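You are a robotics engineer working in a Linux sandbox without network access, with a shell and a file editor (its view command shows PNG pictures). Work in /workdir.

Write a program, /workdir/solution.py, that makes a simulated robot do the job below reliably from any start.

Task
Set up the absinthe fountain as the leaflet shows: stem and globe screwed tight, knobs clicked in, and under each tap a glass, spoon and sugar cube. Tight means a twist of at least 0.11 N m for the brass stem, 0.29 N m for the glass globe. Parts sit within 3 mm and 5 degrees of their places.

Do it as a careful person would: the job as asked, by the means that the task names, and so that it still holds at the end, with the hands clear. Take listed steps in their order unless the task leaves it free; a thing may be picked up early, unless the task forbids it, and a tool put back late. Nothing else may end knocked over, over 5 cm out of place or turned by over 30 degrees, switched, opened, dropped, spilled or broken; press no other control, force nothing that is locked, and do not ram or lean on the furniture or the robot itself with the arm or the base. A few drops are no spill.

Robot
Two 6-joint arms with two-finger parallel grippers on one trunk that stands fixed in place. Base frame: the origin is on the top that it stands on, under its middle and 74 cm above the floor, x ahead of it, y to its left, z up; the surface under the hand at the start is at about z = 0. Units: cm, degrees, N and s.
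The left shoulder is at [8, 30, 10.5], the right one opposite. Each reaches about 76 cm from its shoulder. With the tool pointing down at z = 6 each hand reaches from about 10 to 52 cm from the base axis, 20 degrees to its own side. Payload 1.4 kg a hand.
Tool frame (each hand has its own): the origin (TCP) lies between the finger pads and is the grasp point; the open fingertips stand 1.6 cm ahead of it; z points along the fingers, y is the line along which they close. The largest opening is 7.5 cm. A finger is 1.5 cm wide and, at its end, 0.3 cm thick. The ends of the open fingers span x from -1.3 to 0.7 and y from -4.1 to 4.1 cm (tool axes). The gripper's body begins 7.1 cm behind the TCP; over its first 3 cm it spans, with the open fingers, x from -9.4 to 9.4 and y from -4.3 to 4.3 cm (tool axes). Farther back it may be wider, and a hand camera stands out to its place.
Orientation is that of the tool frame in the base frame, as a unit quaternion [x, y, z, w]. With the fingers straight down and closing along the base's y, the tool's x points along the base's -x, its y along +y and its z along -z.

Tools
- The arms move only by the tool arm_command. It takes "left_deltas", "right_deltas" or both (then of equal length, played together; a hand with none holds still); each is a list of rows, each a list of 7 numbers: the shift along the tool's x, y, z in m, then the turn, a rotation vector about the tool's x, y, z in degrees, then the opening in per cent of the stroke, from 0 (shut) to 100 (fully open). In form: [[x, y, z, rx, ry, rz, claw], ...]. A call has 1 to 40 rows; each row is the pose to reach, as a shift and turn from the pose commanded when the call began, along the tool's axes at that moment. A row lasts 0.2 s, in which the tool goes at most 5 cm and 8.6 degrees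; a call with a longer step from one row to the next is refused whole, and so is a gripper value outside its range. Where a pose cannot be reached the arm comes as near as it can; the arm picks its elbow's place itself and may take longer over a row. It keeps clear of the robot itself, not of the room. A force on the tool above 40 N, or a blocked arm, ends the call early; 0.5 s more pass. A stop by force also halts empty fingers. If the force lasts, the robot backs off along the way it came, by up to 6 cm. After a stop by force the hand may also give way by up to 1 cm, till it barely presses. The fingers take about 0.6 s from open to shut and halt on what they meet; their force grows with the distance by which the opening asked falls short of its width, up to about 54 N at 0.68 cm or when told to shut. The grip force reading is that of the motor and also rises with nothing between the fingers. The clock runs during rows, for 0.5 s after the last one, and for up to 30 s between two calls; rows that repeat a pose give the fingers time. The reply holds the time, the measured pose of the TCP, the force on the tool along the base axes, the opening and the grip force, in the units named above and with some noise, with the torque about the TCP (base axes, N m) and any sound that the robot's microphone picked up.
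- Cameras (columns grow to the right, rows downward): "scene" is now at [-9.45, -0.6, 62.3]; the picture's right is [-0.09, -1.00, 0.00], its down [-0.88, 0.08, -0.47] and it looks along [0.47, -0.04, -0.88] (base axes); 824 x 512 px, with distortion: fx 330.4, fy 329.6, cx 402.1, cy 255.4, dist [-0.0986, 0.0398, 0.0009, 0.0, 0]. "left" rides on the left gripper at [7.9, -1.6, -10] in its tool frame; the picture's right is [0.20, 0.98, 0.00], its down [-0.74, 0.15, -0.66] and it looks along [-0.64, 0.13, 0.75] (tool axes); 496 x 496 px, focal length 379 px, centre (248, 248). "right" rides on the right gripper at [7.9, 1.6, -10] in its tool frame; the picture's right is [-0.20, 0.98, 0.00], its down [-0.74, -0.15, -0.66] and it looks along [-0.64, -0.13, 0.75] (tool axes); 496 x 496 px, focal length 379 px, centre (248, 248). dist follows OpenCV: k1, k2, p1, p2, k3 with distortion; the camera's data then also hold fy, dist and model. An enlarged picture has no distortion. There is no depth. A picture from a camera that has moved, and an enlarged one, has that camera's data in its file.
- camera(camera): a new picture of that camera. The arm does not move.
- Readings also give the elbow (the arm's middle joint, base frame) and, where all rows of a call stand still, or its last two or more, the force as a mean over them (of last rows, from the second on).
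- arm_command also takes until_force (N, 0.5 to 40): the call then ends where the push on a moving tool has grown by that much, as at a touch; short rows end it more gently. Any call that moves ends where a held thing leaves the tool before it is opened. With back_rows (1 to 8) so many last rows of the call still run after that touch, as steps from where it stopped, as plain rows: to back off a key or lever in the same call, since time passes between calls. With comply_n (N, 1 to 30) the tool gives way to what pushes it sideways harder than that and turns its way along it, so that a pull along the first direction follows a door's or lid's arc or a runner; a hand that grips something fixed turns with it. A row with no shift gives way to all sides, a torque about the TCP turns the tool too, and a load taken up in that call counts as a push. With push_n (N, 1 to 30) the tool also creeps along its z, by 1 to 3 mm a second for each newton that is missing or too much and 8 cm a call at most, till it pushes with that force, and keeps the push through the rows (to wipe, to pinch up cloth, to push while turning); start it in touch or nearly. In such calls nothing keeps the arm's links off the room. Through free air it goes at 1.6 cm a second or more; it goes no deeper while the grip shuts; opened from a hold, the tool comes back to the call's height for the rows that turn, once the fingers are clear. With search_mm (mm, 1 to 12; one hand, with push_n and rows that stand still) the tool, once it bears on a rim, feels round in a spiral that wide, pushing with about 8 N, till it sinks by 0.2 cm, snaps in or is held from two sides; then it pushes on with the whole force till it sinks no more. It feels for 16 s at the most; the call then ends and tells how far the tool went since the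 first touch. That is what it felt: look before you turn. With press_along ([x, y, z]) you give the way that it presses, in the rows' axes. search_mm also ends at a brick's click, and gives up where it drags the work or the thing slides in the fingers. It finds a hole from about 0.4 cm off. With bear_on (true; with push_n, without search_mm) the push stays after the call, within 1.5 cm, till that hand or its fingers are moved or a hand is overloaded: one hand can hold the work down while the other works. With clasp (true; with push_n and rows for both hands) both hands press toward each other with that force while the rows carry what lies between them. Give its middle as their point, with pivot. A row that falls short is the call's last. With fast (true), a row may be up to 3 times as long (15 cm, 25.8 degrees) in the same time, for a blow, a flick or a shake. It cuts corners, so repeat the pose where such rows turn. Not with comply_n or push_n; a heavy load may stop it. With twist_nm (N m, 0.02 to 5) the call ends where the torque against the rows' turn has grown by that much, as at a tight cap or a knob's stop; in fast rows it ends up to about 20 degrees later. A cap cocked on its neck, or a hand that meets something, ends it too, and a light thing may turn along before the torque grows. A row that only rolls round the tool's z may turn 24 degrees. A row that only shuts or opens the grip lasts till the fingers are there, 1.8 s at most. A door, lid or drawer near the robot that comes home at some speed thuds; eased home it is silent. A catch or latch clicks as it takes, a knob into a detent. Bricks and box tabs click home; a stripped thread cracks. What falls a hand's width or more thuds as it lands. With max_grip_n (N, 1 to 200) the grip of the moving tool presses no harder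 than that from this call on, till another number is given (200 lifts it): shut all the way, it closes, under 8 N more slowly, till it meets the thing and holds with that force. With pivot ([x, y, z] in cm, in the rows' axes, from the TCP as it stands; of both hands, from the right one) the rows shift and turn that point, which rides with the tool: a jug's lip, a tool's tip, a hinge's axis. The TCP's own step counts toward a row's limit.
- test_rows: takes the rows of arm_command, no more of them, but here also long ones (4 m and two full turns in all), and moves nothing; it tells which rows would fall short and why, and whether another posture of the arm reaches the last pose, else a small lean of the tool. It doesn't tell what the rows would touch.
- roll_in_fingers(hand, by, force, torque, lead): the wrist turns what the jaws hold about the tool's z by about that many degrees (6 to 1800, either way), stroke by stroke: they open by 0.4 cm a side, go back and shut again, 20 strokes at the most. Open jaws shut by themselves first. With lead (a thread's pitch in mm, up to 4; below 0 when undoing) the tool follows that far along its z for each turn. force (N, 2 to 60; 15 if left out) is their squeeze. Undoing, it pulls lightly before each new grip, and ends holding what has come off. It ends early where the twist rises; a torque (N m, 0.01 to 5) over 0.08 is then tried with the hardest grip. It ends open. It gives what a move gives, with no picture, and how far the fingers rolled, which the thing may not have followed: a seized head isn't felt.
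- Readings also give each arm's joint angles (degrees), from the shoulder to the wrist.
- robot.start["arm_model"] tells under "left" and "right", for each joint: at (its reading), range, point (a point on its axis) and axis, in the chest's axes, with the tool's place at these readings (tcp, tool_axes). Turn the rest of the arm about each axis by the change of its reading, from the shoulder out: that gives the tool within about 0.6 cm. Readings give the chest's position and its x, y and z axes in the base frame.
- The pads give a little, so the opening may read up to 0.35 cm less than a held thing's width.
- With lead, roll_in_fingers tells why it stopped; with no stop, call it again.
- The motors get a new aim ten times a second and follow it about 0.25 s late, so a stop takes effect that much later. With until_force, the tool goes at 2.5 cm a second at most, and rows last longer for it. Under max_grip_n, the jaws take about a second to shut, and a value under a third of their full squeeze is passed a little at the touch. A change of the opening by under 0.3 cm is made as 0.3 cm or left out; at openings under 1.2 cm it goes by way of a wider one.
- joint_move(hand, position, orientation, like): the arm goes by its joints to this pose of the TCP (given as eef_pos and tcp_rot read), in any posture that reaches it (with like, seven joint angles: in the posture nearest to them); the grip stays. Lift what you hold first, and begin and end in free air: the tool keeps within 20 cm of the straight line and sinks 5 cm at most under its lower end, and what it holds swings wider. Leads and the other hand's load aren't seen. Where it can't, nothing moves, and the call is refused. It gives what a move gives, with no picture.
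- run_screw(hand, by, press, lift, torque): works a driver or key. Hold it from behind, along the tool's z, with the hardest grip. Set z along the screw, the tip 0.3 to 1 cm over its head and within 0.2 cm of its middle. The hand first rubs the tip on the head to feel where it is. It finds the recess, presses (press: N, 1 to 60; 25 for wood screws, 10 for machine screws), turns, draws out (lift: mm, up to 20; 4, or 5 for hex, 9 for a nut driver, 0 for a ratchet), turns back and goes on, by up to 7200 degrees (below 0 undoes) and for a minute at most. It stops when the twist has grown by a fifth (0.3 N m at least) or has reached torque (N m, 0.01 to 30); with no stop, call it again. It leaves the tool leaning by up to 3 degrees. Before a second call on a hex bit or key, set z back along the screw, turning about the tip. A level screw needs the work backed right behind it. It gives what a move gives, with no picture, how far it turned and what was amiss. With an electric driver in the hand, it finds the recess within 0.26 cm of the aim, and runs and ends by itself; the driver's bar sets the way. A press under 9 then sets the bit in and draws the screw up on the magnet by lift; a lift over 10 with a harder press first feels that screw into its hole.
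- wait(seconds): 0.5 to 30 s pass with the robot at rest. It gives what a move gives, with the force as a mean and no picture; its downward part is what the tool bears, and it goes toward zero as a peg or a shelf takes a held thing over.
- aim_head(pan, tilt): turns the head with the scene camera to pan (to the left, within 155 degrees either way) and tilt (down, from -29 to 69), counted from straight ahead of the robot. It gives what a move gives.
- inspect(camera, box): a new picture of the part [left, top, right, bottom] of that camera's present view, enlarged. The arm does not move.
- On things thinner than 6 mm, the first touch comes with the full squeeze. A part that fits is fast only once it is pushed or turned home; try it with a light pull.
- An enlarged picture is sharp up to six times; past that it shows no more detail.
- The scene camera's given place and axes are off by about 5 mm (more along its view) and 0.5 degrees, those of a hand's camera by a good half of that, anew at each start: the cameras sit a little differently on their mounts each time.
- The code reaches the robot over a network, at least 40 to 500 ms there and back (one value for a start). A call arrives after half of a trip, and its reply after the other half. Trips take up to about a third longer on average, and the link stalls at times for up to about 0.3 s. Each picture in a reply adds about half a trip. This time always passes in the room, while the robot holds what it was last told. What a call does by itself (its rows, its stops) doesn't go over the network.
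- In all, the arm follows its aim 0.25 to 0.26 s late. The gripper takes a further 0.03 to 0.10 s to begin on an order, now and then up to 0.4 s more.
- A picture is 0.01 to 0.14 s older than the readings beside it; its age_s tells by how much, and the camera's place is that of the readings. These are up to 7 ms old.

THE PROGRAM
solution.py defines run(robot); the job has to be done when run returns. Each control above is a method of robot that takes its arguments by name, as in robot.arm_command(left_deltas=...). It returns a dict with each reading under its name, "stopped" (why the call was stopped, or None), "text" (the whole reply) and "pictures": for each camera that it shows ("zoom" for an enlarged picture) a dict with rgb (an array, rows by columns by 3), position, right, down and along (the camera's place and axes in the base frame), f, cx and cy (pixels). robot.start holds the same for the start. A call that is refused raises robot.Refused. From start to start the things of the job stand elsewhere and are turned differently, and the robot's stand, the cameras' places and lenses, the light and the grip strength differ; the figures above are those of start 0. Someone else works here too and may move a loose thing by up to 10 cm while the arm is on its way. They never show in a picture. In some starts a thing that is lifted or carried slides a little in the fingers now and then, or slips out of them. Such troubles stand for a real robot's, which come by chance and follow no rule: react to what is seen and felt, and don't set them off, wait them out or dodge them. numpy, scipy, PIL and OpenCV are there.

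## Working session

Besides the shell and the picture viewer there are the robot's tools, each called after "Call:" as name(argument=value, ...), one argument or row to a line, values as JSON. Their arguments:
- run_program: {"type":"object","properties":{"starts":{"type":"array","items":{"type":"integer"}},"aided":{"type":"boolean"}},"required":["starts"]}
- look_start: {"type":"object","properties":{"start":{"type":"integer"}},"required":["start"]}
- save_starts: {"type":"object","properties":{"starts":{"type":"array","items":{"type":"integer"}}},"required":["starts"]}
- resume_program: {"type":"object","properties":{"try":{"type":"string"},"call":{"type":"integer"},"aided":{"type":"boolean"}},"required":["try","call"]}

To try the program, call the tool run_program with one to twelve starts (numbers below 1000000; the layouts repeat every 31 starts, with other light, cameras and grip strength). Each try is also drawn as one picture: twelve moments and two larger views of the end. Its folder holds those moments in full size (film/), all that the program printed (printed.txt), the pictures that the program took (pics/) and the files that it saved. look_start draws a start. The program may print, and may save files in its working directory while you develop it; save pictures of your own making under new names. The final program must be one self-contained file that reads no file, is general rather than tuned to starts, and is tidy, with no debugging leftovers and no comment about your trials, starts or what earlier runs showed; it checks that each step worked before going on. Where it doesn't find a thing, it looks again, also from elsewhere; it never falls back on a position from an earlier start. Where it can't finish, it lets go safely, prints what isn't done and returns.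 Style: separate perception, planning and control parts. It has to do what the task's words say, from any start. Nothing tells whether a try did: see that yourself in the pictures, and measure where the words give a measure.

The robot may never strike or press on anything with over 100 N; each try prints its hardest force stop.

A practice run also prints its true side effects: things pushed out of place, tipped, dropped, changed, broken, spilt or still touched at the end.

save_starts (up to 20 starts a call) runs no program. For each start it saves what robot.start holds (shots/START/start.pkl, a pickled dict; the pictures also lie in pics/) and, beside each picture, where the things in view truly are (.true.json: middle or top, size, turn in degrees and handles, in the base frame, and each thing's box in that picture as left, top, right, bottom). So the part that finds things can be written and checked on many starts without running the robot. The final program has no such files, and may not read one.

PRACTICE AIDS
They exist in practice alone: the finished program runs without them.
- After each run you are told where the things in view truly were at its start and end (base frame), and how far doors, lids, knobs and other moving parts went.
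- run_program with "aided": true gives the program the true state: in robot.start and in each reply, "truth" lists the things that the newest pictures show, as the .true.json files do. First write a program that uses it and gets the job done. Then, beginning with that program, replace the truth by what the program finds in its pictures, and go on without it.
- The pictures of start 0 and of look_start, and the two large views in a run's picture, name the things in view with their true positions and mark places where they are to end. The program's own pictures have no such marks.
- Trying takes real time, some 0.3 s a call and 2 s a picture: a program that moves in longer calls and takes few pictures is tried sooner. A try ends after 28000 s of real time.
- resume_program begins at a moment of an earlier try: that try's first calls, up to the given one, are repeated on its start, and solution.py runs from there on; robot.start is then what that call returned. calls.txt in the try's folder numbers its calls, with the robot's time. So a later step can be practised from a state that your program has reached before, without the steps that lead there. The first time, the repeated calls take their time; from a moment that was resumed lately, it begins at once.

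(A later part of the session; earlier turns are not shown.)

```bash
cd /workdir && cat src/55_hands.py
```

```text
# ------------------------------------------------------------------------------------------------
# Control: looking, taking, carrying and letting go
# ------------------------------------------------------------------------------------------------

FINGER_PLAY = 0.09   # both fingers together may stand this far to one side


def slip(arm, down, across, turn):
    """Covariance of the held thing's pose if it may have slid between the pads, down and across, and turned."""
    up, skew = arm.present()[2, :3], turn * (0.04 if arm.grip.flat else 0.3)
    pads = inverse(arm.held.frame.pose) @ rot_y(math.degrees(math.atan2(up[0], up[2])))
    return scatter((across, FINGER_PLAY, down, skew, turn, skew), pads)


def far_apart(postures, count):
    """Some of the postures: a middling one, then each as far from those before as can be."""
    chosen = []
    for _ in range(min(count, len(postures))):
        apart = [norm(postures - q) for q in chosen] or [-norm(postures - postures.mean(0))]
        chosen.append(postures[np.min(apart, 0).argmax()])
    return chosen


class Hands:
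    """Moves things about, steered by the cameras."""

    def __init__(self, rig, planner, scout):
        self.rig, self.planner, self.scout = rig, planner, scout
        self.things, self.base = scout.things, scout.base
        self.calibrated, self.vouched = set(), set()   # arms; things that were found again in the same place

    # Looking

    def views(self, arm, points):
        """New views of some points: the head's, enlarged round them, and the hand's if an arm is given."""
        rig = self.rig
        rig.face(points.mean(0))
        views = [rig.head_view(rig.head_frame(), points), arm and rig.hand_view(arm)]
        return [view for view in views if view]

    def look(self, arm, wanted, views):
        """Fits the wanted things, and with them the hand's true pose, to the views."""
        arm.loosen()
        arm.lens.reset(spread=(0.02, 0.05))
        fit = best_fit(views, wanted, self.things)
        arm.learn()
        arm.lens.reset(arm.lens.expected)
        for frame in fit.frames:
            if any(thing.frame.rides_on(frame) for thing in wanted) and frame is not arm.frame:
                frame.reset(spread=frame.posterior + 0.002 * frame.covariance)
        return fit

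    def calibrate(self, arm):
        """Finds the hand camera's place from the fingers, and the arm's errors from views of a landmark."""
        landmark, q = self.planner.landmark(arm)
        if landmark.frame.parent is None and landmark is not self.base:
            stand(landmark, landmark.pose, 0.3, 3)
        fingers, misses = [], 0
        for posture in far_apart(q, 5):
            self.travel(arm, posture, opening=OPENING)
            arm.lens.reset(arm.lens.pose, (0.3, 0.25))
            view = self.rig.hand_view(arm)
            view.blockers = [arm.palm]
            if Fit([(view, arm.fingers())]).traces:
                fingers.append(to_twist(inverse(arm.mount) @ arm.lens.pose))
            arm.lens.reset(arm.mount @ from_twist(np.median(fingers or [np.zeros(6)], 0)))
            view.blockers += [arm.fingers()] + self.rig.other(arm).body()
            fit = self.look(arm, [landmark], [view] if landmark is self.base else self.views(arm, landmark.corners()))
            misses += not fit.traces
            if misses == 2:
                raise Lost(landmark)
        self.calibrated.add(arm)

    def look_in_hand(self, arm, guides=(), points=None):
        """Finds how the held thing sits in the fingers, among the things that guide it.

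        The hand's view alone first tells whether it has slid; for the clear globe one view is too little.
        """
        thing, frame = arm.held, arm.held.frame
        if arm.width < arm.grip.width / 2:
            raise Lost(thing)
        views = self.views(arm, thing.corners() if points is None else points)
        settling, sliding = slip(arm, 0.08, 0.04, 1.2), slip(arm, 0.3, 0.15, 5)
        frame.reset(arm.seat[0], arm.seat[1] + settling)
        if thing.kind != "globe" and (Fit([(views[-1], thing)], self.things).support(thing) < 0.55
                                      or gap(frame.pose, arm.seat[0])[0] > 0.3):
            fitted = frame.pose
            revise(views[-1:], thing, self.things, sliding)
            if frame.pose is not fitted or gap(frame.pose, arm.seat[0])[0] > 0.3:
                arm.seat = frame.pose, sliding / 2
        frame.reset(arm.seat[0], arm.seat[1] + settling)
        self.look(arm, [*guides, thing], views)
        for guide in guides:
            self.confirm(guide, views, 0.4 if guide is self.base else 0.25)
        fitted = frame.pose
        borne, seen = revise(views, thing, self.things, sliding)
        if frame.pose is not fitted or not guides:
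            arm.seat = frame.pose, frame.covariance
        if borne < 0.3 and seen > 1:
            raise Setback(f"the {thing.kind} is not seen in the hand")

    def measure(self, thing):
        """Measures a thing on the table from two sides. Returns how well the hand's views bear it out."""
        arm, postures = self.planner.vantage(thing.middle, thing)
        self.bring_out(arm)
        stand(thing, thing.pose, 2, 8)
        by_head, by_hand = [], []
        for posture in far_apart(postures[:15], 2):
            self.travel(arm, posture, opening=OPENING)
            *by_head, view = self.views(arm, thing.corners())
            self.look(arm, [thing], by_head + [view])
            by_hand.append(view.detach())
        if thing.kind == "globe":
            turn_over(by_hand + by_head, thing, self.things)
        revise(by_hand + by_head, thing, self.things, askew(thing))
        borne, seen = agreement(by_hand, thing, self.things)
        return borne if seen > 0.3 else 1

    def close_views(self, thing, guides):
        """Enlarged views of a part on the fountain by a hand from two sides, and by the head if those show little."""
        arm, postures = self.planner.vantage(thing.middle, thing)
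        self.bring_out(arm)
        views = []
        for posture in far_apart(postures, 2):
            self.travel(arm, posture, opening=OPENING)
            self.look(arm, guides, [self.rig.hand_view(arm)])
            views += [view.detach() for view in [self.rig.hand_view(arm, thing.corners(), 4)] if view]
        if agreement(views, thing, self.things)[1] <= 0.6:
            self.park(arm)
            views += self.views(None, np.vstack([thing.corners(), self.base.corners()]))
        return views

    def footing(self, pose):
        """The base as a guide, for a pose over it."""
        return [self.base] if self.base.holds(pose[:3, 3] * [1, 1, 0] + UP) else []

    def confirm(self, thing, views, least=0.4):
        """Makes sure that views which take in a thing show it where it is thought to be."""
        borne, seen = agreement(views, thing, self.things)
        if seen > 0.25 and borne < least:
            raise Lost(thing)

    # Moving

    def travel(self, arm, goal, level=False, opening=None, pace=1.0):
        """Goes to a posture by a clear way; `level` keeps the held thing upright where it can."""
        load = upright = None
        widths = np.linspace(arm.width, arm.width if opening is None else opening, 3)
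        if arm.held:
            load = apply(arm.held.frame.pose, arm.held.shape.skin)
            upright = arm.held.frame.pose[:3, 2] if level else None
        search = functools.partial(self.planner.space(arm, arm.held, False).path, arm.q, goal, widths, load)
        legs = search(upright) or (search() if level else None)
        if legs is None:
            arm.snags.append(goal)
            raise Setback(f"the {arm.name} arm has no clear way")
        self.rig.follow(arm, legs, pace, 3, opening)

    def park(self, arm):
        if norm(arm.q - PARKED) > 8:
            self.travel(arm, PARKED)

    def bring_out(self, arm):
        """Makes an arm ready to work."""
        self.park(self.rig.other(arm))
        if arm not in self.calibrated:
            self.calibrate(arm)

    def rise(self, arm, height):
        """Lifts the hand straight up by this much, or as far as that leads into the clear."""
        q = arm.solve(shift(0, 0, np.arange(0, height + 0.1, 0.5)) @ arm.present())
        load = arm.held and apply(arm.held.frame.pose, arm.held.shape.skin)
        gaps = self.planner.space(arm, arm.held, False).clearance(q, arm.width, load)
        free = np.append(gaps >= min(gaps[0] - 0.3, 1), False).argmin()
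        if free > 1 and arm.room(q[1]) > 0:
            self.rig.follow(arm, [q[:free]], 0.3)

    def reach(self, thing, hold, guides=()):
        """Brings the open fingers round a thing."""
        arm, grip, grasp = hold
        self.travel(arm, arm.solve(thing.pose @ grasp @ shift(0, 0, -grip.back)), opening=grip.opening)
        arm.grip = grip
        views = self.views(arm, thing.corners())
        if guides:
            self.look(arm, [*guides, thing], views)
            self.confirm(self.base, views)
            self.confirm(thing, views, 0.3)
        else:
            stand(thing, thing.pose, 0.4, 5)
            if self.look(arm, [thing], views).support(thing) < 0.5 and thing not in self.vouched:
                raise Lost(thing)
            self.vouched.discard(thing)
        self.rig.glide(arm, thing.pose @ grasp @ shift(0, 0, -grip.back / 2))
        arm.engaged = True
        self.rig.glide(arm, thing.pose @ grasp, 0.25, 0.1)
        if grip.press:
            self.rig.glide(arm, thing.pose @ grasp @ shift(0, 0, grip.press), 0.15)

    def shut_on(self, thing, hold):
        arm, grip, _ = hold
        self.rig.grip(arm, 0, grip.force)
        if not -0.6 < arm.width - grip.width < 0.42:
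            raise Lost(thing)

    def take(self, thing, hold, lift=LIFT + 0.4, guides=()):
        """Takes a thing and lifts it."""
        arm = hold.arm
        self.reach(thing, hold, guides)
        self.shut_on(thing, hold)
        arm.held, arm.source = thing, thing.pose
        skew = 0 if hold.grip.flat else 1
        miss = to_twist(inverse(arm.present()) @ thing.pose @ hold.grasp) * [1, 0, 1, skew, 1, skew]
        thing.frame.parent = arm.frame
        arm.first_seat = from_twist(miss) @ hold.grip.seat(hold.grasp, arm.width)
        thing.frame.reset(arm.first_seat)
        arm.seat = thing.frame.pose, slip(arm, 0.13, 0.13, 1.5 if thing.kind == "globe" else 3)
        self.rig.glide(arm, shift(0, 0, lift) @ arm.present(), within=0.4)
        self.look_in_hand(arm)

    def carry(self, arm, goal):
        """Carries the held thing to above the handiest of a goal's poses, and returns that one."""
        thing = arm.held
        grasp = inverse(thing.frame.pose)
        costs = self.planner.goal_costs(self.planner.space(arm, thing), arm.grip, goal, grasp[None], True)[0]
        if np.isinf(costs).all():
            raise Setback(f"the {thing.kind} cannot be put in place as it is held")
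        goal = goal.only(costs.argmin())
        level = thing.kind in ("glass", "globe") and lean(thing.pose) < 20
        self.travel(arm, arm.solve(shift(0, 0, goal.lift) @ goal.pose @ grasp), level, pace=0.7)
        return goal

    def line_up(self, arm, goal, height, guides, within=0.08):
        """Brings the held thing to this height straight above its goal, as the cameras show it."""
        thing = arm.held
        for attempt in range(8):
            points = np.vstack([thing.corners(), apply(goal.pose, thing.shape.corners)])
            self.look_in_hand(arm, guides, points)
            aim = shift(0, 0, height) @ goal.pose
            miss = norm((thing.position - aim[:3, 3]) * [1, 1, 0.3])
            if miss < within * (1 + attempt / 5) and gap(thing.pose, aim)[1] < 1.2 + attempt / 8:
                return
            self.rig.glide(arm, aim @ inverse(thing.frame.pose), 0.25, 0.06)
        raise Setback(f"the {thing.kind} could not be lined up")

    def lower(self, arm, goal, height):
        self.rig.glide(arm, shift(0, 0, height) @ goal.pose @ inverse(arm.held.frame.pose), 0.15, 0.08)

    def height_over(self, arm, goal):
        return arm.held.position[2] - goal.pose[2, 3]

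    def feel_in(self, arm, goal, rim, enough):
        """Lowers the held thing into a close fit, circling under a light push wherever it catches.

        Its height is known to a millimetre or two, so less depth will do once it sinks no more.
        """
        seat = goal.pose @ inverse(arm.held.frame.pose)
        self.rig.glide(arm, shift(0, 0, rim - 0.15) @ seat, 0.15)
        angles, radius, lead = np.linspace(0, 4 * np.pi, 17)[1:], 0.1, 0
        while radius < 0.6:
            before = self.height_over(arm, goal)
            if before < enough + radius / 3:
                return self.rig.relax(arm)
            radii = radius * np.minimum(np.minimum(angles, angles[-1] - angles) / 2, 1)
            heights = np.maximum(before - lead * angles / angles[-1], 0)
            postures = arm.solve(shift(radii * np.cos(angles), radii * np.sin(angles), heights) @ seat)
            self.rig.rows(arm, arm.pressing(postures, arm.held.position, 2), touching=True)
            sunk = before - self.height_over(arm, goal)
            radius, lead = (0.06, min(2 * sunk, 0.6)) if sunk > 0.07 else (radius + 0.12, 0)
            if sunk > 0.07 and before - sunk < rim - 0.25:
                seat = shift(0, 0, sunk - before) @ arm.present()
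        raise Setback(f"the {arm.held.kind} did not go in")

    def pin_in(self, arm, goal, guides):
        """Lowers a knob's pin into its socket.

        A camera judges depth least well, so where the pin lands on the rim it is tried nearer and farther.
        """
        for offset in (0, -0.22, 0.22, -0.4, 0.4):
            goal.base.frame.reset(spread=FREEDOM["crossarm"])
            self.line_up(arm, goal, 1.7, guides, 0.05)
            sight = unit((arm.held.position - arm.lens.world[:3, 3]) * [1, 1, 0])
            aim = Goal(shift(*offset * sight) @ goal.pose)
            for height in (1.7, 1.2, 0.7, 0.2)[offset == 0:]:
                self.lower(arm, aim, height)
            if self.height_over(arm, goal) < 0.45:
                return
            self.rig.glide(arm, shift(0, 0, 1.3) @ arm.present(), 0.25, 0.15)
        raise Setback("the knob did not go in")

    def let_go(self, arm, pose=None):
        """Opens the fingers and draws the hand back. What it held is taken to rest at `pose`."""
        if arm.held:
            stand(arm.held, arm.held.pose if pose is None else pose, 0.25, 4)
        opening = min(OPENING, max(arm.grip.opening, arm.width + 0.8 * (arm.opening == 0)))
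        self.rig.rows(arm, [self.rig.aim(arm)] * 3, np.linspace(arm.width, opening, 4)[1:])
        arm.held = None
        q = arm.solve(arm.present() @ shift(0, 0, -np.linspace(0, arm.grip.back + 0.3, 10)))
        self.rig.follow(arm, [q[:max(2, np.append(arm.room(q) > -1, False).argmin())]], 0.3)
        arm.engaged = False

    def abandon(self, arm):
        """Lowers the held thing onto whatever is under it, and lets go."""
        q = arm.solve(shift(0, 0, -np.arange(0, 40, 0.3)) @ arm.present())
        load = apply(arm.held.frame.pose, arm.held.shape.skin)
        free = np.append(self.planner.space(arm, arm.held, False).clearance(q, arm.width, load) > 0.1, False).argmin()
        if free > 1:
            self.rig.follow(arm, [q[:free]], 0.3)
        self.let_go(arm)

    def set_down(self, arm, goal, guides=(), height=0.03):
        """Lowers the held thing onto its goal and lets go."""
        self.line_up(arm, goal, 0.7, guides, 0.08 if guides else 0.4)
        self.lower(arm, goal, height)
        self.let_go(arm, goal.pose)

    def bring(self, thing, goal):
        """Carries a thing to above its goal, setting it down and taking it anew where that is needed."""
        for _ in range(12):
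            arm = next((arm for arm in self.rig.arms if arm.held is thing), None)
            if arm is None:
                self.scout.keep_watch()
            route = self.planner.any_route(thing, goal)
            if route is None:
                break
            if arm:
                where = self.carry(arm, route.first_stop)
                if route.first_stop is goal:
                    return arm, where
                self.set_down(arm, where, self.footing(where.pose))
                arm.mishaps.append(arm.q)
            else:
                ready = route.hold.arm in self.calibrated
                self.bring_out(route.hold.arm)
                if ready:
                    self.take(thing, route.hold, guides=self.footing(thing.pose))
        raise Setback(f"no way was found to bring the {thing.kind} to its place")

    def hold_on(self, things):
        """The handiest hold on one of some things that stay about where they are, its arm made ready."""
        options = [(*self.planner.hold(thing, GRIPS[thing.kind][0]), thing) for thing in things]
        _, hold, thing = min(options, key=lambda option: option[0])
        if hold is None:
            raise Setback(f"the {thing.kind} cannot be reached")
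        self.bring_out(hold.arm)
        return thing, hold

    def swing(self, crossarm, knobs, guides):
        """Takes the crossarm by a knob and swings it in line with the base."""
        knob, hold = self.hold_on(knobs)
        arm, base = hold.arm, self.base
        crossarm.frame.reset(spread=FREEDOM["crossarm"])
        self.reach(knob, hold, guides)
        self.rig.grip(arm, 0, 15)
        for _ in range(5):
            crossarm.frame.reset(spread=scatter((0.02, 0.02, 0.02, 0.1, 0.1, 1)))
            self.look(arm, guides, self.views(arm, crossarm.corners()))
            back = rot_z(-heading(crossarm.frame.pose[:3, 0]))
            if gap(back, np.eye(4))[1] < 0.4:
                break
            self.rig.glide(arm, base.pose @ back @ inverse(base.pose) @ arm.present(), 0.15, 0.05)
            crossarm.frame.reset(back @ crossarm.frame.pose, FREEDOM["crossarm"])
        self.let_go(arm)
        return arm

    def drag(self, stem, hold, move):
        """Drags the base over the table by its stem, held low so that it does not tip."""
        rig, arm = self.rig, hold.arm
        self.bring_out(arm)
        self.reach(stem, hold, [self.base])
        self.shut_on(stem, hold)
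        start = arm.present()
        target = move @ start
        for _ in range(12):
            if norm((target - arm.present())[:2, 3]) > 0.4:
                lag = arm.solve(target) - arm.q
                rig.ease(arm, rig.aim(arm) + lag * min(0.7, 2 / gap(arm.present(), target)[0]), 0.5)
        rig.relax(arm)
        stand(self.base, shift(*(arm.present() - start)[:2, 3], 0) @ self.base.pose, 0.01, 0.03)
        self.let_go(arm)

    def click(self, knob, guides):
        """Pushes a knob home, harder and harder till it snaps."""
        hold = self.planner.push(knob)
        if hold is None:
            raise Setback("the knob cannot be pushed")
        rig, arm, hover = self.rig, hold.arm, HOVER * (hold.grip is PUSH)
        self.bring_out(arm)
        self.reach(knob, hold, guides)
        touch = shift(0, 0, -hover) @ knob.pose @ hold.grasp
        if hover:
            rig.glide(arm, touch, 0.15)
        else:
            self.shut_on(knob, hold)
        q, snaps = arm.solve(touch), rig.snaps
        for force in range(8, 37, 4):
            if rig.snaps == snaps:
                rig.ease(arm, arm.pressing(q, knob.position, force))
        rig.ease(arm, q)
        if hover:
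            rig.glide(arm, shift(0, 0, 2 * hover) @ touch, 0.15)
        self.let_go(arm)
        return arm

    def screw(self, thing, torque, guides):
        """Turns a part down its thread stroke by stroke, till it holds against this torque."""
        hold, span = self.planner.stroke(thing)
        if hold is None:
            raise Setback(f"the {thing.kind} cannot be turned")
        rig, arm = self.rig, hold.arm
        self.bring_out(arm)
        self.reach(thing, hold, guides)
        stroke = arm.solve(thing.pose @ rot_z(-np.linspace(0, span, span // 5 + 1)) @ hold.grasp)
        seated = False
        for _ in range(5 * 360 // span):
            self.shut_on(thing, hold)
            if not seated:
                seated = rig.rows(arm, list(stroke[1:]), touching=True, twist_nm=0.08)["stopped"]
            elif self.tighten(thing, hold, span, torque):
                self.let_go(arm)
                return arm
            else:
                seated = False
            back = stroke[norm(stroke - arm.q).argmin()::-1]
            rig.grip(arm, hold.grip.opening)
            rig.rows(arm, [*back, back[-1], back[-1]], touching=True)
        raise Setback(f"the {thing.kind} did not come tight")

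    def tighten(self, thing, hold, span, torque):
        """Twists a gripped part harder and harder, without pushing it aside, till the wrist reads this torque."""
        arm, _, grasp = hold
        axis, readings = apply(thing.pose, grasp[2, 3] * UP), [0]
        for twist in np.arange(0.3, 3.5, 0.1):
            angle = -heading((inverse(thing.pose) @ arm.present() @ inverse(grasp))[:3, 0])
            q = arm.solve(thing.pose @ rot_z(-angle) @ grasp)
            if angle > span or min(readings[-2:]) >= torque:
                break
            readings.append(self.rig.ease(arm, arm.pressing(q, axis, 5, twist))[arm.name + "_torque"][2])
        self.rig.ease(arm, arm.pressing(q, axis, 0, 0.2))
        return min(readings[-2:]) >= torque
```

```bash
cd /workdir && cat src/47_grasps.py; cat exp/hj.py
```

```text
# ------------------------------------------------------------------------------------------------
# Planning: grasps and stops
# ------------------------------------------------------------------------------------------------

LENS = (7.9, 0, -10)   # about where a hand's camera is, in the tool frame
LIFT = 2.0   # a thing is lifted and lowered by this much straight up


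class Grip:
    """A family of grasps on one kind of thing: tool poses in the thing's frame.

    A spot is a point of the thing and how far ahead of the grasp point it lies. Tilts count from
    fingers that point down the thing's axis. Each row of `poses` is one grasp, repeated for all the
    thing's like turns. The open hand comes and goes by `back`. A grip that is not `firm` only
    serves to move a thing about on the table. In a `flat` one the pads square the thing up. For a
    thin thing the fingertips go farther by `press`, to bear on what it lies on.
    """

    def __init__(self, kind, width, force, spots, tilts, best_tilt, ways=(np.eye(4),), spare=0.9, back=3.5,
                 firm=True, flat=False, press=0):
        self.width, self.force, self.opening = width, force, min(OPENING, width + 2 * spare)
        self.back, self.firm, self.flat, self.press = back, firm, flat, press
        shut, opened = finger_balls(width), np.vstack([finger_balls(self.opening), hand_balls(1)])
        poses, costs = [], []
        for (rank, (spot, depth)), tilt, way in itertools.product(enumerate(spots), tilts, ways):
            pose = shift(*spot) @ way @ rot_y(180 - tilt) @ shift(0, 0, -depth)
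            gaps = [(SHAPES[kind].distance(apply(pose, b[:, :3])) - b[:, 3]).min() for b in (shut, opened)]
            if (gaps[0] > -0.1 or not firm) and gaps[1] > 0.2:
                hidden = hidden_by([Thing("fingers", Frame(pose), fingers_shape(width))], SHAPES[kind].skin,
                                   apply(pose, LENS)).mean()
                poses.append(TURNS[kind] @ pose)
                awkward = min(abs(tilt - best_tilt) / 30, 1.5) + 0.5 * rank
                costs.append(awkward + 3 * hidden + 4 * (not firm) + 20 * press)
        self.poses, self.costs = np.array(poses), np.array(costs)

    def seat(self, grasp, width):
        """The thing's pose in the tool frame, by the first of the like grasps, for which goals are laid out.

        Pads that meet a thing aslant square it up as they shut past its width.
        """
        pose = inverse(self.poses[np.abs(self.poses - grasp).sum((2, 3)).min(1).argmin(), 0])
        axis, share = pose[:3, 2], np.clip((self.width + 0.15 - width) / 0.35, 0, 1)
        slant = math.asin(axis[1]) if abs(axis[1]) < 0.7 else 0
        turn = from_twist([0, 0, 0, *(share * slant * unit(np.cross([0, 1, 0], axis)))])
        return shift(0, 0, 1.3) @ turn @ shift(0, 0, -1.3) @ pose


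def on_axis(*spots):
    return [((0, 0, height), depth) for height, depth in spots]


SIDEWAYS = (54, 62, 70, 78, 86, 98, 112, 126, -72, -84, -96, -110, -124)
ACROSS = rot_z([90, 270])
GRIPS = {
    "stem": [Grip("stem", 2.44, 50, on_axis((6.8, 0.55), (8.8, 0.55)), SIDEWAYS, 64, back=4.5),
             Grip("stem", 2.44, 50, on_axis((7.3, 1.15)), (*range(45, 150, 15), *range(-135, -40, 15)), 90,
                  spare=0.65, firm=False)],
    "glass": [Grip("glass", 5.8, 18, on_axis((9.0, 0)), (-15, 0, 12, 24, 36, 48, 60, 74, 88, -60, -74, -88), 20,
                   back=4.5),
              Grip("glass", 4.55, 18, on_axis((5.5, 0.3)), (75, 95, 115, -85, -105), 90, spare=1, back=4.5,
                   firm=False)],
    "spoon": [Grip("spoon", 1.0, 25, [((0, -6.9, 0.1), 0.8)], (-36, -24, -12, 0, 12, 24, 33, 42), 10, ACROSS, 0.8, 2.5),
              *(Grip("spoon", width, 25, [((0, y, 0.1), depth) for depth in (1.3, 1.75)], (-12, 0, 12), 0, ACROSS,
                     0.7, 2.5, firm, press=0.35) for width, y, firm in ((1.0, -6.9, True), (3.3, 0, False)))],
    "cube": [Grip("cube", 1.6, 10, on_axis((1.05, 1.1), (1.15, 1.25)), (-15, 0, 12, 24, 34, 44, 52, 60, 68), 5,
                  spare=0.55, back=2.5, flat=True)],
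    "crossarm": [Grip("crossarm", 3.3, 40, on_axis((1.9, 0.3), (2.5, 1.1)), (10, 24, 34, 43, 50), 35,
                      rot_z(range(0, 180, 15)))],
    "knob": [Grip("knob", 1.76, 50, on_axis((2.7, 1.05), (2.7, 1.28)), SIDEWAYS, 62, spare=0.7, back=3),
             Grip("knob", 1.9, 20, on_axis((2.7, 1.28), (2.7, 1.48)), (75, 100, 128), 90, rot_x([-30, 30, 150, 210]),
                  1.0, 3, False),
             Grip("knob", 3.6, 20, on_axis((1.8, 1.28)), (75, 100, 128), 90, rot_x([-90, 90]), 0.7, 3, False)],
    "globe": [Grip("globe", 5.4, 40, on_axis((10.5, 0.5)), (15, 40, 50, 60, 70, 80, 90, -70, -90), 62, back=4.5)],
    "lid": [Grip("lid", 1.56, 35, on_axis((3.15, 0.95), (3.3, 1.2)), (0, 20, 40, 48, 52, 56), 50, back=2.5)],
}
TWISTS = {
    "stem": Grip("stem", 2.44, 50, on_axis((6.8, 0.3), (8.8, 0.3)), (36, 44, 52, 60, 70, 80), 55, back=4),
    "globe": Grip("globe", 5.4, 40, on_axis((10.5, 0.3)), (40, 48, 56, 64, 72, 80), 60, back=4),
}
DRAG = Grip("stem", 2.2, 50, on_axis((3.2, 0.55)), (48, 54, 60, 66), 60)
HOVER = 0.5
PUSH = Grip("knob", 0, 30, on_axis((KNOB_HEIGHT + HOVER, 1.6)), range(-28, 44, 4), 0, spare=0, back=2.5)


def pose_costs(space, grip, tools, lift, caution=0):
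    """What it costs to take or leave a thing with the tool at these poses; infinite where it can't.

    A caution of 1 widens the margins, and one of -1 narrows them.
    """
    shape, tools, least_room = tools.shape[:-2], tools.reshape(-1, 4, 4), 2.5 + 2 * caution
    stages = [(0, 0, grip.opening, 0.08), (0, lift, grip.width, 0.5), (grip.back, 0, grip.opening, 0.5),
              (grip.back / 2, 0, grip.opening, 0.2), (0, lift / 2, grip.width, 0.2)]
    balls = np.vstack([finger_balls(grip.opening)[:8], hand_balls(space.arm.side)[[0, 3, -1]]])
    above = (tools[:, 2, :3] @ balls[:, :3].T + tools[:, 2, 3:] > balls[:, 3] - 0.1).all(1)
    alive = np.flatnonzero(above & (grip.firm | (tools[:, 2, 3] < GLASS_HEIGHT - 1)))
    costs = np.zeros(len(tools))
    for check in (False, True):
        for back, up, width, needed in stages if check else stages[:3]:
            q = space.arm.solve(shift(0, 0, up) @ tools[alive] @ shift(0, 0, -back))
            room = np.minimum(space.arm.room(q) if check else joint_room(q), 81 - np.abs(q[:, 4]))
            alive, q, room = alive[room > least_room], q[room > least_room], room[room > least_room]
            if check and len(alive):
                gaps = space.clearance(q, width)
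                spare = np.maximum(gaps - needed - caution * (0.1 + 0.4 * needed), 0)
                costs[alive] += 2 / room + (q[:, 4] / 170) ** 2 + 0.25 * np.maximum(2 - gaps, 0) + 0.2 / (spare + 0.25)
                costs[alive] += sum(2 * np.exp(-(norm((q - bad) * EFFORT) / 7) ** 2) for bad in space.arm.mishaps)
                alive = alive[spare > 0]
    result = np.full(len(tools), np.inf)
    result[alive] = costs[alive]
    return result.reshape(shape)


class Goal:
    """Where a thing is to go: equally good poses, on the base if one is given, each with a cost.

    The thing comes straight down from `lift` above.
    """

    def __init__(self, poses, base=None, lift=LIFT, costs=0):
        self.local, self.base, self.lift = np.reshape(poses, (-1, 4, 4)), base, lift
        self.costs = np.broadcast_to(costs, len(self.local))

    @property
    def poses(self):
        return self.local if self.base is None else self.base.pose @ self.local

    @property
    def pose(self):
        return self.poses[0]

    def only(self, index):
        return Goal(self.local[index], self.base, self.lift)


Hold = collections.namedtuple("Hold", "arm grip grasp")
Route = collections.namedtuple("Route", "cost hold first_stop")


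def cheapest_chain(first, last, holding, links, detour):
    """The cheapest run of holds that changes at up to three stops: its cost, first hold and stops."""
    reached, trail, best = first, [], (np.inf, None, [])
    for _ in range(3):
        arrivals = reached + links
        departures = (arrivals.min(1) + detour)[:, None] + links + holding
        trail.append((arrivals.argmin(1), departures.argmin(0)))
        reached = departures.min(0)
        if (reached + last).min() < best[0]:
            hold, halts = (reached + last).argmin(), []
            for came_with, halted_at in reversed(trail):
                halts.insert(0, halted_at[hold])
                hold = came_with[halts[0]]
            best = (reached + last).min(), hold, halts
    return best


class Planner:
    """Finds how a thing gets to its goal: with which arm and grasp, and by which stops on the table."""

    def __init__(self, arms, things, eye):
        self.arms, self.things, self.eye = arms, things, eye
        self.spots, self.table = np.zeros((0, 2)), np.zeros((0, 2))
        self.fences, self.caution = [UNSEEN], 0

    def mark_out(self):
        """Takes the table to lie between the parts seen so far, and keeps the arms from going far beyond them."""
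        self.spots = np.vstack([self.spots] + [t.corners()[:, :2] for t in self.things if t.kind in PARTS | FLOORS])
        sides = ConvexHull(self.spots).equations
        grid = np.array(list(itertools.product(np.arange(14, 52, 4.0), np.arange(*REACH[:, 1], 4.0))))
        self.table = grid[(grid @ sides[:, :2].T + sides[:, 2]).max(1) < 1]
        right, left = self.spots[:, 1].min(), self.spots[:, 1].max()
        known = [right, left] + [thing.position[1] for thing in self.things if thing.kind in BULK]
        self.fences = [fence((REACH[1, 0], 200), (-200, 200)), fence((-200, -28), (-200, 200)),
                       fence((-200, 200), (-200, min(right - 30, -62))), fence((-200, 200), (max(left + 30, 62), 200)),
                       flank((-200, min(known) - 10)), flank((max(known) + 10, 200))]

    def imagine(self, gone=(), added=(), caution=None):
        """A planner for the table as it will be without some things and with others."""
        planner = copy.copy(self)
        planner.things = [thing for thing in self.things if thing not in gone] + list(added)
        planner.caution = self.caution if caution is None else caution
        return planner

    def space(self, arm, without=None, other_parked=True):
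        """The arm's free space. What rides on a thing is left out with it."""
        other = self.arms[arm is self.arms[0]]
        things = [thing for thing in self.things if not (without and thing.frame.rides_on(without.frame))]
        things += [Thing(thing.kind, thing.frame, BULK[thing.kind]) for thing in things if thing.kind in BULK]
        things += [other.guard] + (other.parked_body() if other_parked else other.body())
        return Space(arm, things + self.fences)

    def viewpoints(self, arm, point, thing=None, pitches=(130, 205)):
        """Postures in which a hand's camera looks down at a point, on a thing or not, the handiest first."""
        random, count = np.random.default_rng(0), 8000
        tools = (rot_z(random.uniform(-180, 180, count)) @ rot_y(random.uniform(*pitches, count))
                 @ rot_z(random.normal(0, 20, count)))
        sight = tools[:, :3, :3] @ arm.mount[:3, :3] @ unit([0, -0.33, 1])
        reach = random.uniform(24, 55, count)
        eyes = point - reach[:, None] * sight
        tools[:, :3, 3] = eyes - tools[:, :3, :3] @ arm.mount[:3, 3]
        q = arm.solve(tools)
        blockers = [other for other in self.things if thing and other is not thing and not other.holds(point)]
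        blockers += [each.pedestal for each in self.arms]
        good = (arm.room(q) > 6) & (sight[:, 2] < -0.3) & ~hidden_by(blockers, eyes, point)
        q, gaps = q[good], self.space(arm).clearance(q[good], OPENING)
        costs = reach[good] + 20 * sight[good, 2] - 6 * gaps
        return q[gaps > 2][np.argsort(costs[gaps > 2])[:60]]

    def vantage(self, point, thing=None):
        """The arm that best looks at a point, and its viewpoints; flatter ones if it has too few from above."""
        for pitches in ((130, 205), (100, 140)):
            options = [(arm, self.viewpoints(arm, point, thing, pitches)[:30]) for arm in self.arms]
            arm, q = max(options, key=lambda option: (
                len(option[1]) > 1, len(option[1]) - 0.2 * norm(option[0].foot[:3, 3] - point)))
            if len(q) > 1:
                break
        return arm, q

    def landmark(self, arm):
        """The thing by which an arm is best calibrated, the base before all, and viewpoints on it."""
        things = [thing for kind in ("base", "crossarm", "stem", "glass", "spoon", "lid", "globe")
                  for thing in self.things if thing.kind == kind and not any(a.held is thing for a in self.arms)]
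        options = [(thing, self.viewpoints(arm, thing.middle)) for thing in things]
        return max(options, key=lambda option: min(len(option[1]), 20))

    def goal_costs(self, space, grip, goal, grasps, in_hand=False):
        """The cost of each grasp (rows) at each of a goal's poses (columns)."""
        tools = goal.poses @ grasps[:, None]
        costs = pose_costs(space, grip, tools, goal.lift, -1 if in_hand else self.caution) + goal.costs
        good = np.isfinite(costs)
        if good.any() and goal.base:
            costs[good] += 1.5 * space.shades(space.arm.solve(tools[good]), goal.pose[:3, 3], self.eye)
            costs[good] += 2 * space.blinds(shift(0, 0, 0.7) @ tools[good])
        return costs if grip.firm or not goal.base else costs + np.inf

    def stops(self, thing, goal):
        """Poses in which a thing could be set down on the way, the handiest first, and their costs.

        A held thing can also go back to where it was taken from.
        """
        others = [other for other in self.things if other is not thing]
        if thing.kind == "spoon":
            poses = [other.pose @ perch for other in others if lean(other.pose) < 5
                     for perch in PERCHES.get(other.kind, ())]
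            others, margin = [other for other in others if other.kind not in PERCHES], 0.8
        else:
            attitudes = RESTS[thing.kind][:1]
            attitudes += [rest for rest in RESTS[thing.kind][1:] if abs(lean(rest) - lean(thing.pose)) < 20]
            turned = [rot_z(yaw) @ attitude for attitude in attitudes
                      for yaw in range(0, 360 // len(TURNS[thing.kind]) if lean(attitude) < 1 else 360, 30)]
            poses = shift(*self.table.T, 0)[:, None] @ np.array(turned)
            others, margin = others + [POLE] + [arm.guard for arm in self.arms], 2.5
        poses = np.reshape(poses, (-1, 4, 4))
        outline = thing.shape.skin[::len(thing.shape.skin) // 30 + 1]
        poses = poses[distances(others, apply(poses, outline), np.zeros(len(outline)), -FAR) > margin]
        costs = 5 + 0.02 * (norm(poses[:, :3, 3] - thing.position) + norm(poses[:, :3, 3] - goal.pose[:3, 3]))
        order = np.argsort(costs + np.random.default_rng(0).exponential(1.5, len(costs)))
        sources = np.reshape([arm.source for arm in self.arms if arm.held is thing], (-1, 4, 4))
        return np.vstack([sources, poses[order]]), np.append([6] * len(sources), costs[order])

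    def route(self, thing, goal, by_stops=True):
        """The best way to the goal from the table or from the hand that holds the thing, or None."""
        spaces = {arm: self.space(arm, thing) for arm in self.arms}
        held = next((Hold(arm, arm.grip, inverse(thing.frame.pose)) for arm in self.arms if arm.held is thing), None)
        families = [(arm, grip, grip.poses[:, 0], False) for arm in self.arms for grip in GRIPS[thing.kind]]
        holding = np.concatenate([grip.costs for _, grip, *_ in families])
        holds, first = [], []
        for arm, grip, *_ in families:
            costs = pose_costs(spaces[arm], grip, thing.pose @ grip.poses, LIFT, self.caution) + (np.inf if held else 0)
            holds += [Hold(arm, grip, row[turn]) for row, turn in zip(grip.poses, costs.argmin(1))]
            first += list(costs.min(1) + grip.costs)
        if held:
            families.append((held.arm, held.grip, held.grasp[None], True))
            holds, first, holding = holds + [held], first + [0], np.append(holding, np.inf)

        def leaving(where):
            return np.concatenate([self.goal_costs(spaces[arm], grip, where, grasps, in_hand)
                                   for arm, grip, grasps, in_hand in families])

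        first, last = np.array(first), leaving(goal).min(1)
        if np.isfinite(first + last).any():
            return Route((first + last).min(), holds[(first + last).argmin()], goal)
        if not by_stops or np.isinf(first).all() or np.isinf(last).all():
            return None
        (stops, detours), turns = self.stops(thing, goal), TURNS[thing.kind]
        links, cost = np.zeros((0, len(holds))), np.inf
        while len(links) < min(len(stops), 600):
            costs = leaving(Goal(stops[len(links):len(links) + 40, None] @ turns))
            links = np.vstack([links, costs.reshape(len(holds), -1, len(turns)).min(2).T])
            cost, hold, halts = cheapest_chain(first, last, holding, links, detours[:len(links)])
            if np.isfinite(cost) and len(links) >= 120 * len(halts) - 40:
                break
        return Route(cost, holds[hold], Goal(stops[halts[0]] @ turns)) if np.isfinite(cost) else None

    def any_route(self, thing, goal):
        """A route with the usual margins, or else with narrow ones."""
        return self.route(thing, goal) or self.imagine(caution=-1).route(thing, goal)

    def hold(self, thing, grip):
        """The handiest hold on a thing that is to stay about where it is, and its cost."""
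        best = np.inf, None
        for arm in self.arms:
            costs = pose_costs(self.space(arm, thing), grip, thing.pose @ grip.poses, 0.7) + grip.costs[:, None]
            if costs.min() < best[0]:
                best = costs.min(), Hold(arm, grip, grip.poses.reshape(-1, 4, 4)[costs.argmin()])
        return best

    def staging(self, thing, goal, present):
        """Poses on the table, free now as well, from which a thing will get to its goal in one go."""
        both = self.imagine(added=[other for other in present.things if other not in self.things])
        others = self.imagine([thing])
        handy = (pose for pose in both.stops(thing, goal)[0][:300]
                 if others.route(Thing(thing.kind, Frame(pose)), goal, False))
        return np.array(list(itertools.islice(handy, 20)))

    def stroke(self, thing):
        """The best hold to turn an upright part clockwise, or None, and by how many degrees at a time."""
        grip, best = TWISTS[thing.kind], (np.inf, None, 0)
        for arm in self.arms:
            costs = pose_costs(self.space(arm, thing), grip, thing.pose @ grip.poses, 0.4)
            worst = np.maximum.accumulate([np.roll(costs, steps, 1) for steps in range(11)])[3:]
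            total = worst + grip.costs[:, None] + 30 / np.arange(3, 11)[:, None, None]
            steps, row, turn = np.unravel_index(total.argmin(), total.shape)
            if total.min() < best[0]:
                best = total.min(), Hold(arm, grip, grip.poses[row, turn]), 10 * (steps + 3)
        return best[1:]

    def push(self, knob):
        """The hold in which pushing a knob strains the wrist least, or None. Fingertips on top serve best."""
        best = np.inf, None
        for arm, grip in itertools.product(self.arms, (PUSH, GRIPS["knob"][0])):
            grasps = grip.poses.reshape(-1, 4, 4)
            costs = pose_costs(self.space(arm, None if grip is PUSH else knob), grip, knob.pose @ grasps, 0.5)
            q = arm.solve(knob.pose @ grasps)
            pressing = arm.pressing(q, knob.position, 18)
            costs += np.abs(pressing - q).max(1) / 2 + (-joint_room(pressing)).clip(0) + 5 * (grip is not PUSH)
            if costs.min() < best[0]:
                best = costs.min(), Hold(arm, grip, grasps[costs.argmin()])
        return best[1]

# ---- development harness ----
import pickle,os,time,sys,traceback,types
np.set_printoptions(precision=2,suppress=True,linewidth=200)
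KIND={'marble base':'base','brass stem':'stem','brass crossarm':'crossarm','green tap knob':'knob','absinthe glass':'glass','glass globe':'globe','brass lid':'lid','slotted spoon':'spoon','sugar cube':'cube'}
def wrap(degrees,period=360): return (degrees+period/2)%period-period/2
def log(*a,**k): print(f'[{SPY.n}]',*a,file=open('log.txt','a'),**k)
def say(*a): print(f'[{SPY.n}]',*a); log(*a)
class Spy:
    def __init__(s,robot): s.r=robot; s.start=robot.start; s.Refused=robot.Refused; s.n=0; s.truth=[]; s.last=robot.start; s.head=[]; s.base=None
    def __getattr__(s,name):
        if name.startswith('__'): raise AttributeError(name)
        def f(**k):
            s.n+=1; r=getattr(s.r,name)(**k); s.last=r
            if r.get('truth'):
                s.truth=r['truth']
                if k.get('camera')=='scene': s.head=r['truth']
                s.base=next((np.array(t['centre']) for t in s.truth if 'marble' in t['name']),s.base)
            if r.get('stopped'): log('stopped:',r['stopped'])
            x=[l for l in r.get('text','').split('\n') if l and not l.startswith(('left_','right_','left joints','right joints','stops so','chest','head','time','stopped'))]
            if x and name=='arm_command': log('NOTE',x)
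            return r
        return f
def draw(view,things,others=()):
    im=view.rgb.copy()
    for th in things:
        t=Trace(view,th,list(others)+list(things),300)
        if len(t):
            for p,r in zip(view.project(t.points())[0]-.5,t.rim): cv2.circle(im,(int(p[0]*16),int(p[1]*16)),11,(0,255,255) if r else (255,0,255),-1,cv2.LINE_AA,4)
    return im
_Fit=Fit; SPY=None; JOB=None; NSET=0
class Fit(_Fit):
    quiet=False
    def __init__(s,pairs,others=(),*a,**k):
        before={id(t):t.pose for _,t in pairs}; t0=time.process_time()
        super().__init__(pairs,others,*a,**k)
        if SPY is None or Fit.quiet or not pairs: return
        views=list({id(v):v for v,_ in pairs}.values()); os.makedirs('fits',exist_ok=True)
        if not os.path.exists(f'fits/{SPY.n:04d}.jpg'):
            ims=[draw(v,[t for w,t in pairs if w is v],s.others) for v in views[:3]]; h=max(i.shape[0] for i in ims)
            cv2.imwrite(f'fits/{SPY.n:04d}.jpg',np.hstack([np.pad(i,((0,h-i.shape[0]),(0,0),(0,0))) for i in ims])[...,::-1],[1,80])
        things=list({id(t):t for _,t in pairs}.values())
        log(f'   fit {time.process_time()-t0:.1f}s',*[f"{t.kind} {'/'.join('%.2f'%s.support(t,v) for v in views)} mv {gap(before[id(t)],t.pose)[0]:.2f},{gap(before[id(t)],t.pose)[1]:.1f};" for t in things],*[f'tool {to_twist(inverse(a.frame.expected)@a.frame.pose)*[1,1,1,57,57,57]}' for a in JOB.rig.arms if a.frame in s.frames])
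_agreement=agreement
def agreement(views,thing,others):
    r=_agreement(views,thing,others); log(f'      agree {thing.kind} {r[0]:.2f} seen {r[1]:.2f}'); return r
_revise=revise
def revise(views,thing,others,spread):
    p0=thing.pose; tr=truth_of(thing)
    was,Fit.quiet=Fit.quiet,True; r=_revise(views,thing,others,spread); Fit.quiet=was; g=gap(p0,thing.pose)
    if held(thing) or g[0]>0 or r[0]<0.5: log(f'    revise {thing.kind} {r[0]:.2f} seen {r[1]:.2f}',f'MOVED {g[0]:.2f},{g[1]:.1f}' if g[0]>0 else '',f'est-true {thing.middle-tr}' if tr is not None else '',*[f'w {a.width}' for a in JOB.rig.arms if a.held is thing])
    return r
def held(thing): return any(a.held is thing for a in JOB.rig.arms)
def truth_of(thing):
    c=[np.array(t['centre']) for t in SPY.truth+SPY.head if KIND.get(t['name'])==thing.kind and norm(t['centre']-thing.middle)<2.5]
    if not c or SPY.base is None: return None
    return c[0]+(JOB.base.position-SPY.base)*[1,1,0]
def wrap_method(cls,name,before=None,after=None):
    old=getattr(cls,name)
    def f(s,*a,**k):
        if before: before(s,*a,**k)
        r=old(s,*a,**k)
        if after: after(s,r,*a,**k)
        return r
    setattr(cls,name,f)
def brief(x):
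    if isinstance(x,Thing): return f'{x.kind}{x.middle.round(1)}'
    if isinstance(x,Arm): return x.name
    if isinstance(x,Hold): return f'{x.arm.name} tilt {180-lean(x.grasp):.0f} at {x.grasp[:3,3].round(1)}'
    if isinstance(x,(int,float)): return f'{x:.2f}'
    if isinstance(x,Goal): return f'goal{x.pose[:3,3].round(1)}'
    return ''
for _n in 'measure abandon close_views calibrate reach take carry line_up lower pin_in feel_in let_go set_down swing drag click screw tighten park rise'.split():
    wrap_method(Hands,_n,lambda s,*a,_n=_n,**k: log(_n,*map(brief,a)))
def _ease(s,r,arm,q,*a,**k): log('      ease F',r.get(arm.name+'_mean force',r[arm.name+'_contact_force']),'M',r[arm.name+'_torque'],'tcp',arm.present()[:3,3],'yaw %.1f'%heading(arm.present()[:3,1]))
wrap_method(Rig,'ease',None,_ease)
def _q(s,*a,**k): Fit.quiet=True
def _ex(s,r,thing,known,any_way): Fit.quiet=False; log(f'   cand {thing.kind} {r:.2f}',thing.middle.round(1))
wrap_method(Sight,'examine',_q,_ex)
def save(name):
    os.makedirs('ck',exist_ok=True); r=JOB.rig.robot; JOB.rig.robot=None; pickle.dump((SPY.n,JOB),open(f'ck/{name}.pkl','wb')); JOB.rig.robot=r
def _start(s,place): save(f'{SPY.n:04d}'); log('== PLACE',place and place.kind,f'cpu {time.process_time():.0f}')
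wrap_method(Job,'find_all',_start)
wrap_method(Job,'look_again',lambda s: say('look again',s.scout.missing()),lambda s,r: say('still missing',s.scout.missing()))
def true_errors():
    b=[t for t in SPY.head if 'marble' in t['name']]
    if not b: return {}
    b=b[0]; yaw=b['yaw']+180*round(wrap(heading(JOB.base.pose[:3,0])-b['yaw'])/180); B=shift(*b['centre'][:2],0)@rot_z(yaw); out={}
    for p in JOB.places:
        want=apply(p.pose,SHAPES[p.kind].bounds.mean(0)*[0,1,1]); c=[(norm(apply(inverse(B),t['centre'])-want),i,t) for i,t in enumerate(SPY.head) if KIND.get(t['name'])==p.kind]
        if p.thing and c:
            t=min(c)[2]; out[p]=f"{(apply(inverse(B),t['centre'])-want).round(2)}"+(f"{wrap(t['yaw']-yaw,90):.1f}" if len(TURNS[p.kind])<5 else '')+f"t{t['tilt']:.0f}"
    return out
def _rev(s,r,arm=None):
    tr=true_errors(); L=[]
    for p in s.places:
        if p.thing:
            c,P=p.carrier(s.base); m=SHAPES[p.kind].bounds.mean(0); d=apply(inverse(s.base.pose),apply(p.thing.pose,m))-apply(p.pose,m)
            L.append(f"{p.kind}{'' if p.done else '!'} {d.round(2)}{p.error(s.base)[1]:.1f}"+(f' TRUE {tr[p]}' if p in tr else ''))
    log('REVIEW',*L,sep='\n        ')
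wrap_method(Job,'review',None,_rev)
wrap_method(Job,'examine',lambda s,p: say('examine',p.kind),lambda s,r,p: say('  ->',p.done,p.thing and np.round(p.error(s.base),2),true_errors().get(p)))
wrap_method(Hands,'shut_on',None,lambda s,r,t,h: log('   width',h.arm.width))
wrap_method(Job,'fill',None,lambda s,r,p: print(f'{p.kind}@{SPY.n}',end=' '))
def _rec(s,e,*a):
    global NSET; NSET+=1
    if NSET>9: raise RuntimeError('too many setbacks')
    tb=e.__traceback__; w=[]
    while tb: w+=[tb.tb_frame.f_code.co_name]*(tb.tb_frame.f_code.co_name!='f'); tb=tb.tb_next
    say("  ^ "+type(e).__name__+" at",'>'.join(w[1:])); log('SETBACK',e); save(f'{SPY.n:04d}x')
wrap_method(Job,'recover',_rec)
_m=types.ModuleType('sol'); sys.modules['sol']=_m
for _n,_v in list(globals().items()):
    if isinstance(_v,type) and _v.__module__==__name__: _v.__module__='sol'; setattr(_m,_v.__name__,_v)
def run(robot):
    global SPY,JOB
    SPY=Spy(robot); t0=time.time()
    try:
        if robot.start['time_s']>0:
            SPY.n,JOB=pickle.load(open('/workdir/runs/'+open('/workdir/resume.txt').read().strip(),'rb')); JOB.rig.robot=SPY; JOB.rig._note(robot.start)
        else:
            JOB=Job(SPY); JOB.rig.park_both()
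        JOB.run()
    except Exception as e:
        print('CRASH',''.join(traceback.format_exc().splitlines(True)[-7:])); log(traceback.format_exc()); save('crash')
    print(f'\nEND calls {SPY.n} real {time.time()-t0:.0f}s cpu {time.process_time():.0f}s sim {SPY.last.get("time_s")}')
_rows0=Rig.rows
def _rows(s,arm,postures,openings=None,touching=False,**k):
    free=arm.aim is None and not touching; q0=arm.q; r=_rows0(s,arm,postures,openings,touching,**k)
    if free:
        pickle.dump((SPY.n,arm.name,arm.held and arm.held.kind,arm.held and apply(arm.held.frame.pose,arm.held.shape.bounds.mean(0)),q0,np.array(postures),arm.q,r[arm.name+'_contact_force']),open('moves.pkl','ab'))
        off=arm.present()[:3,3]-arm.tool(postures[-1])[:3,3]
        if norm(off)>1: log('      OFF',off,'dq',(arm.q-postures[-1]).round(1),arm.held and arm.held.kind)
    return r
Rig.rows=_rows
```

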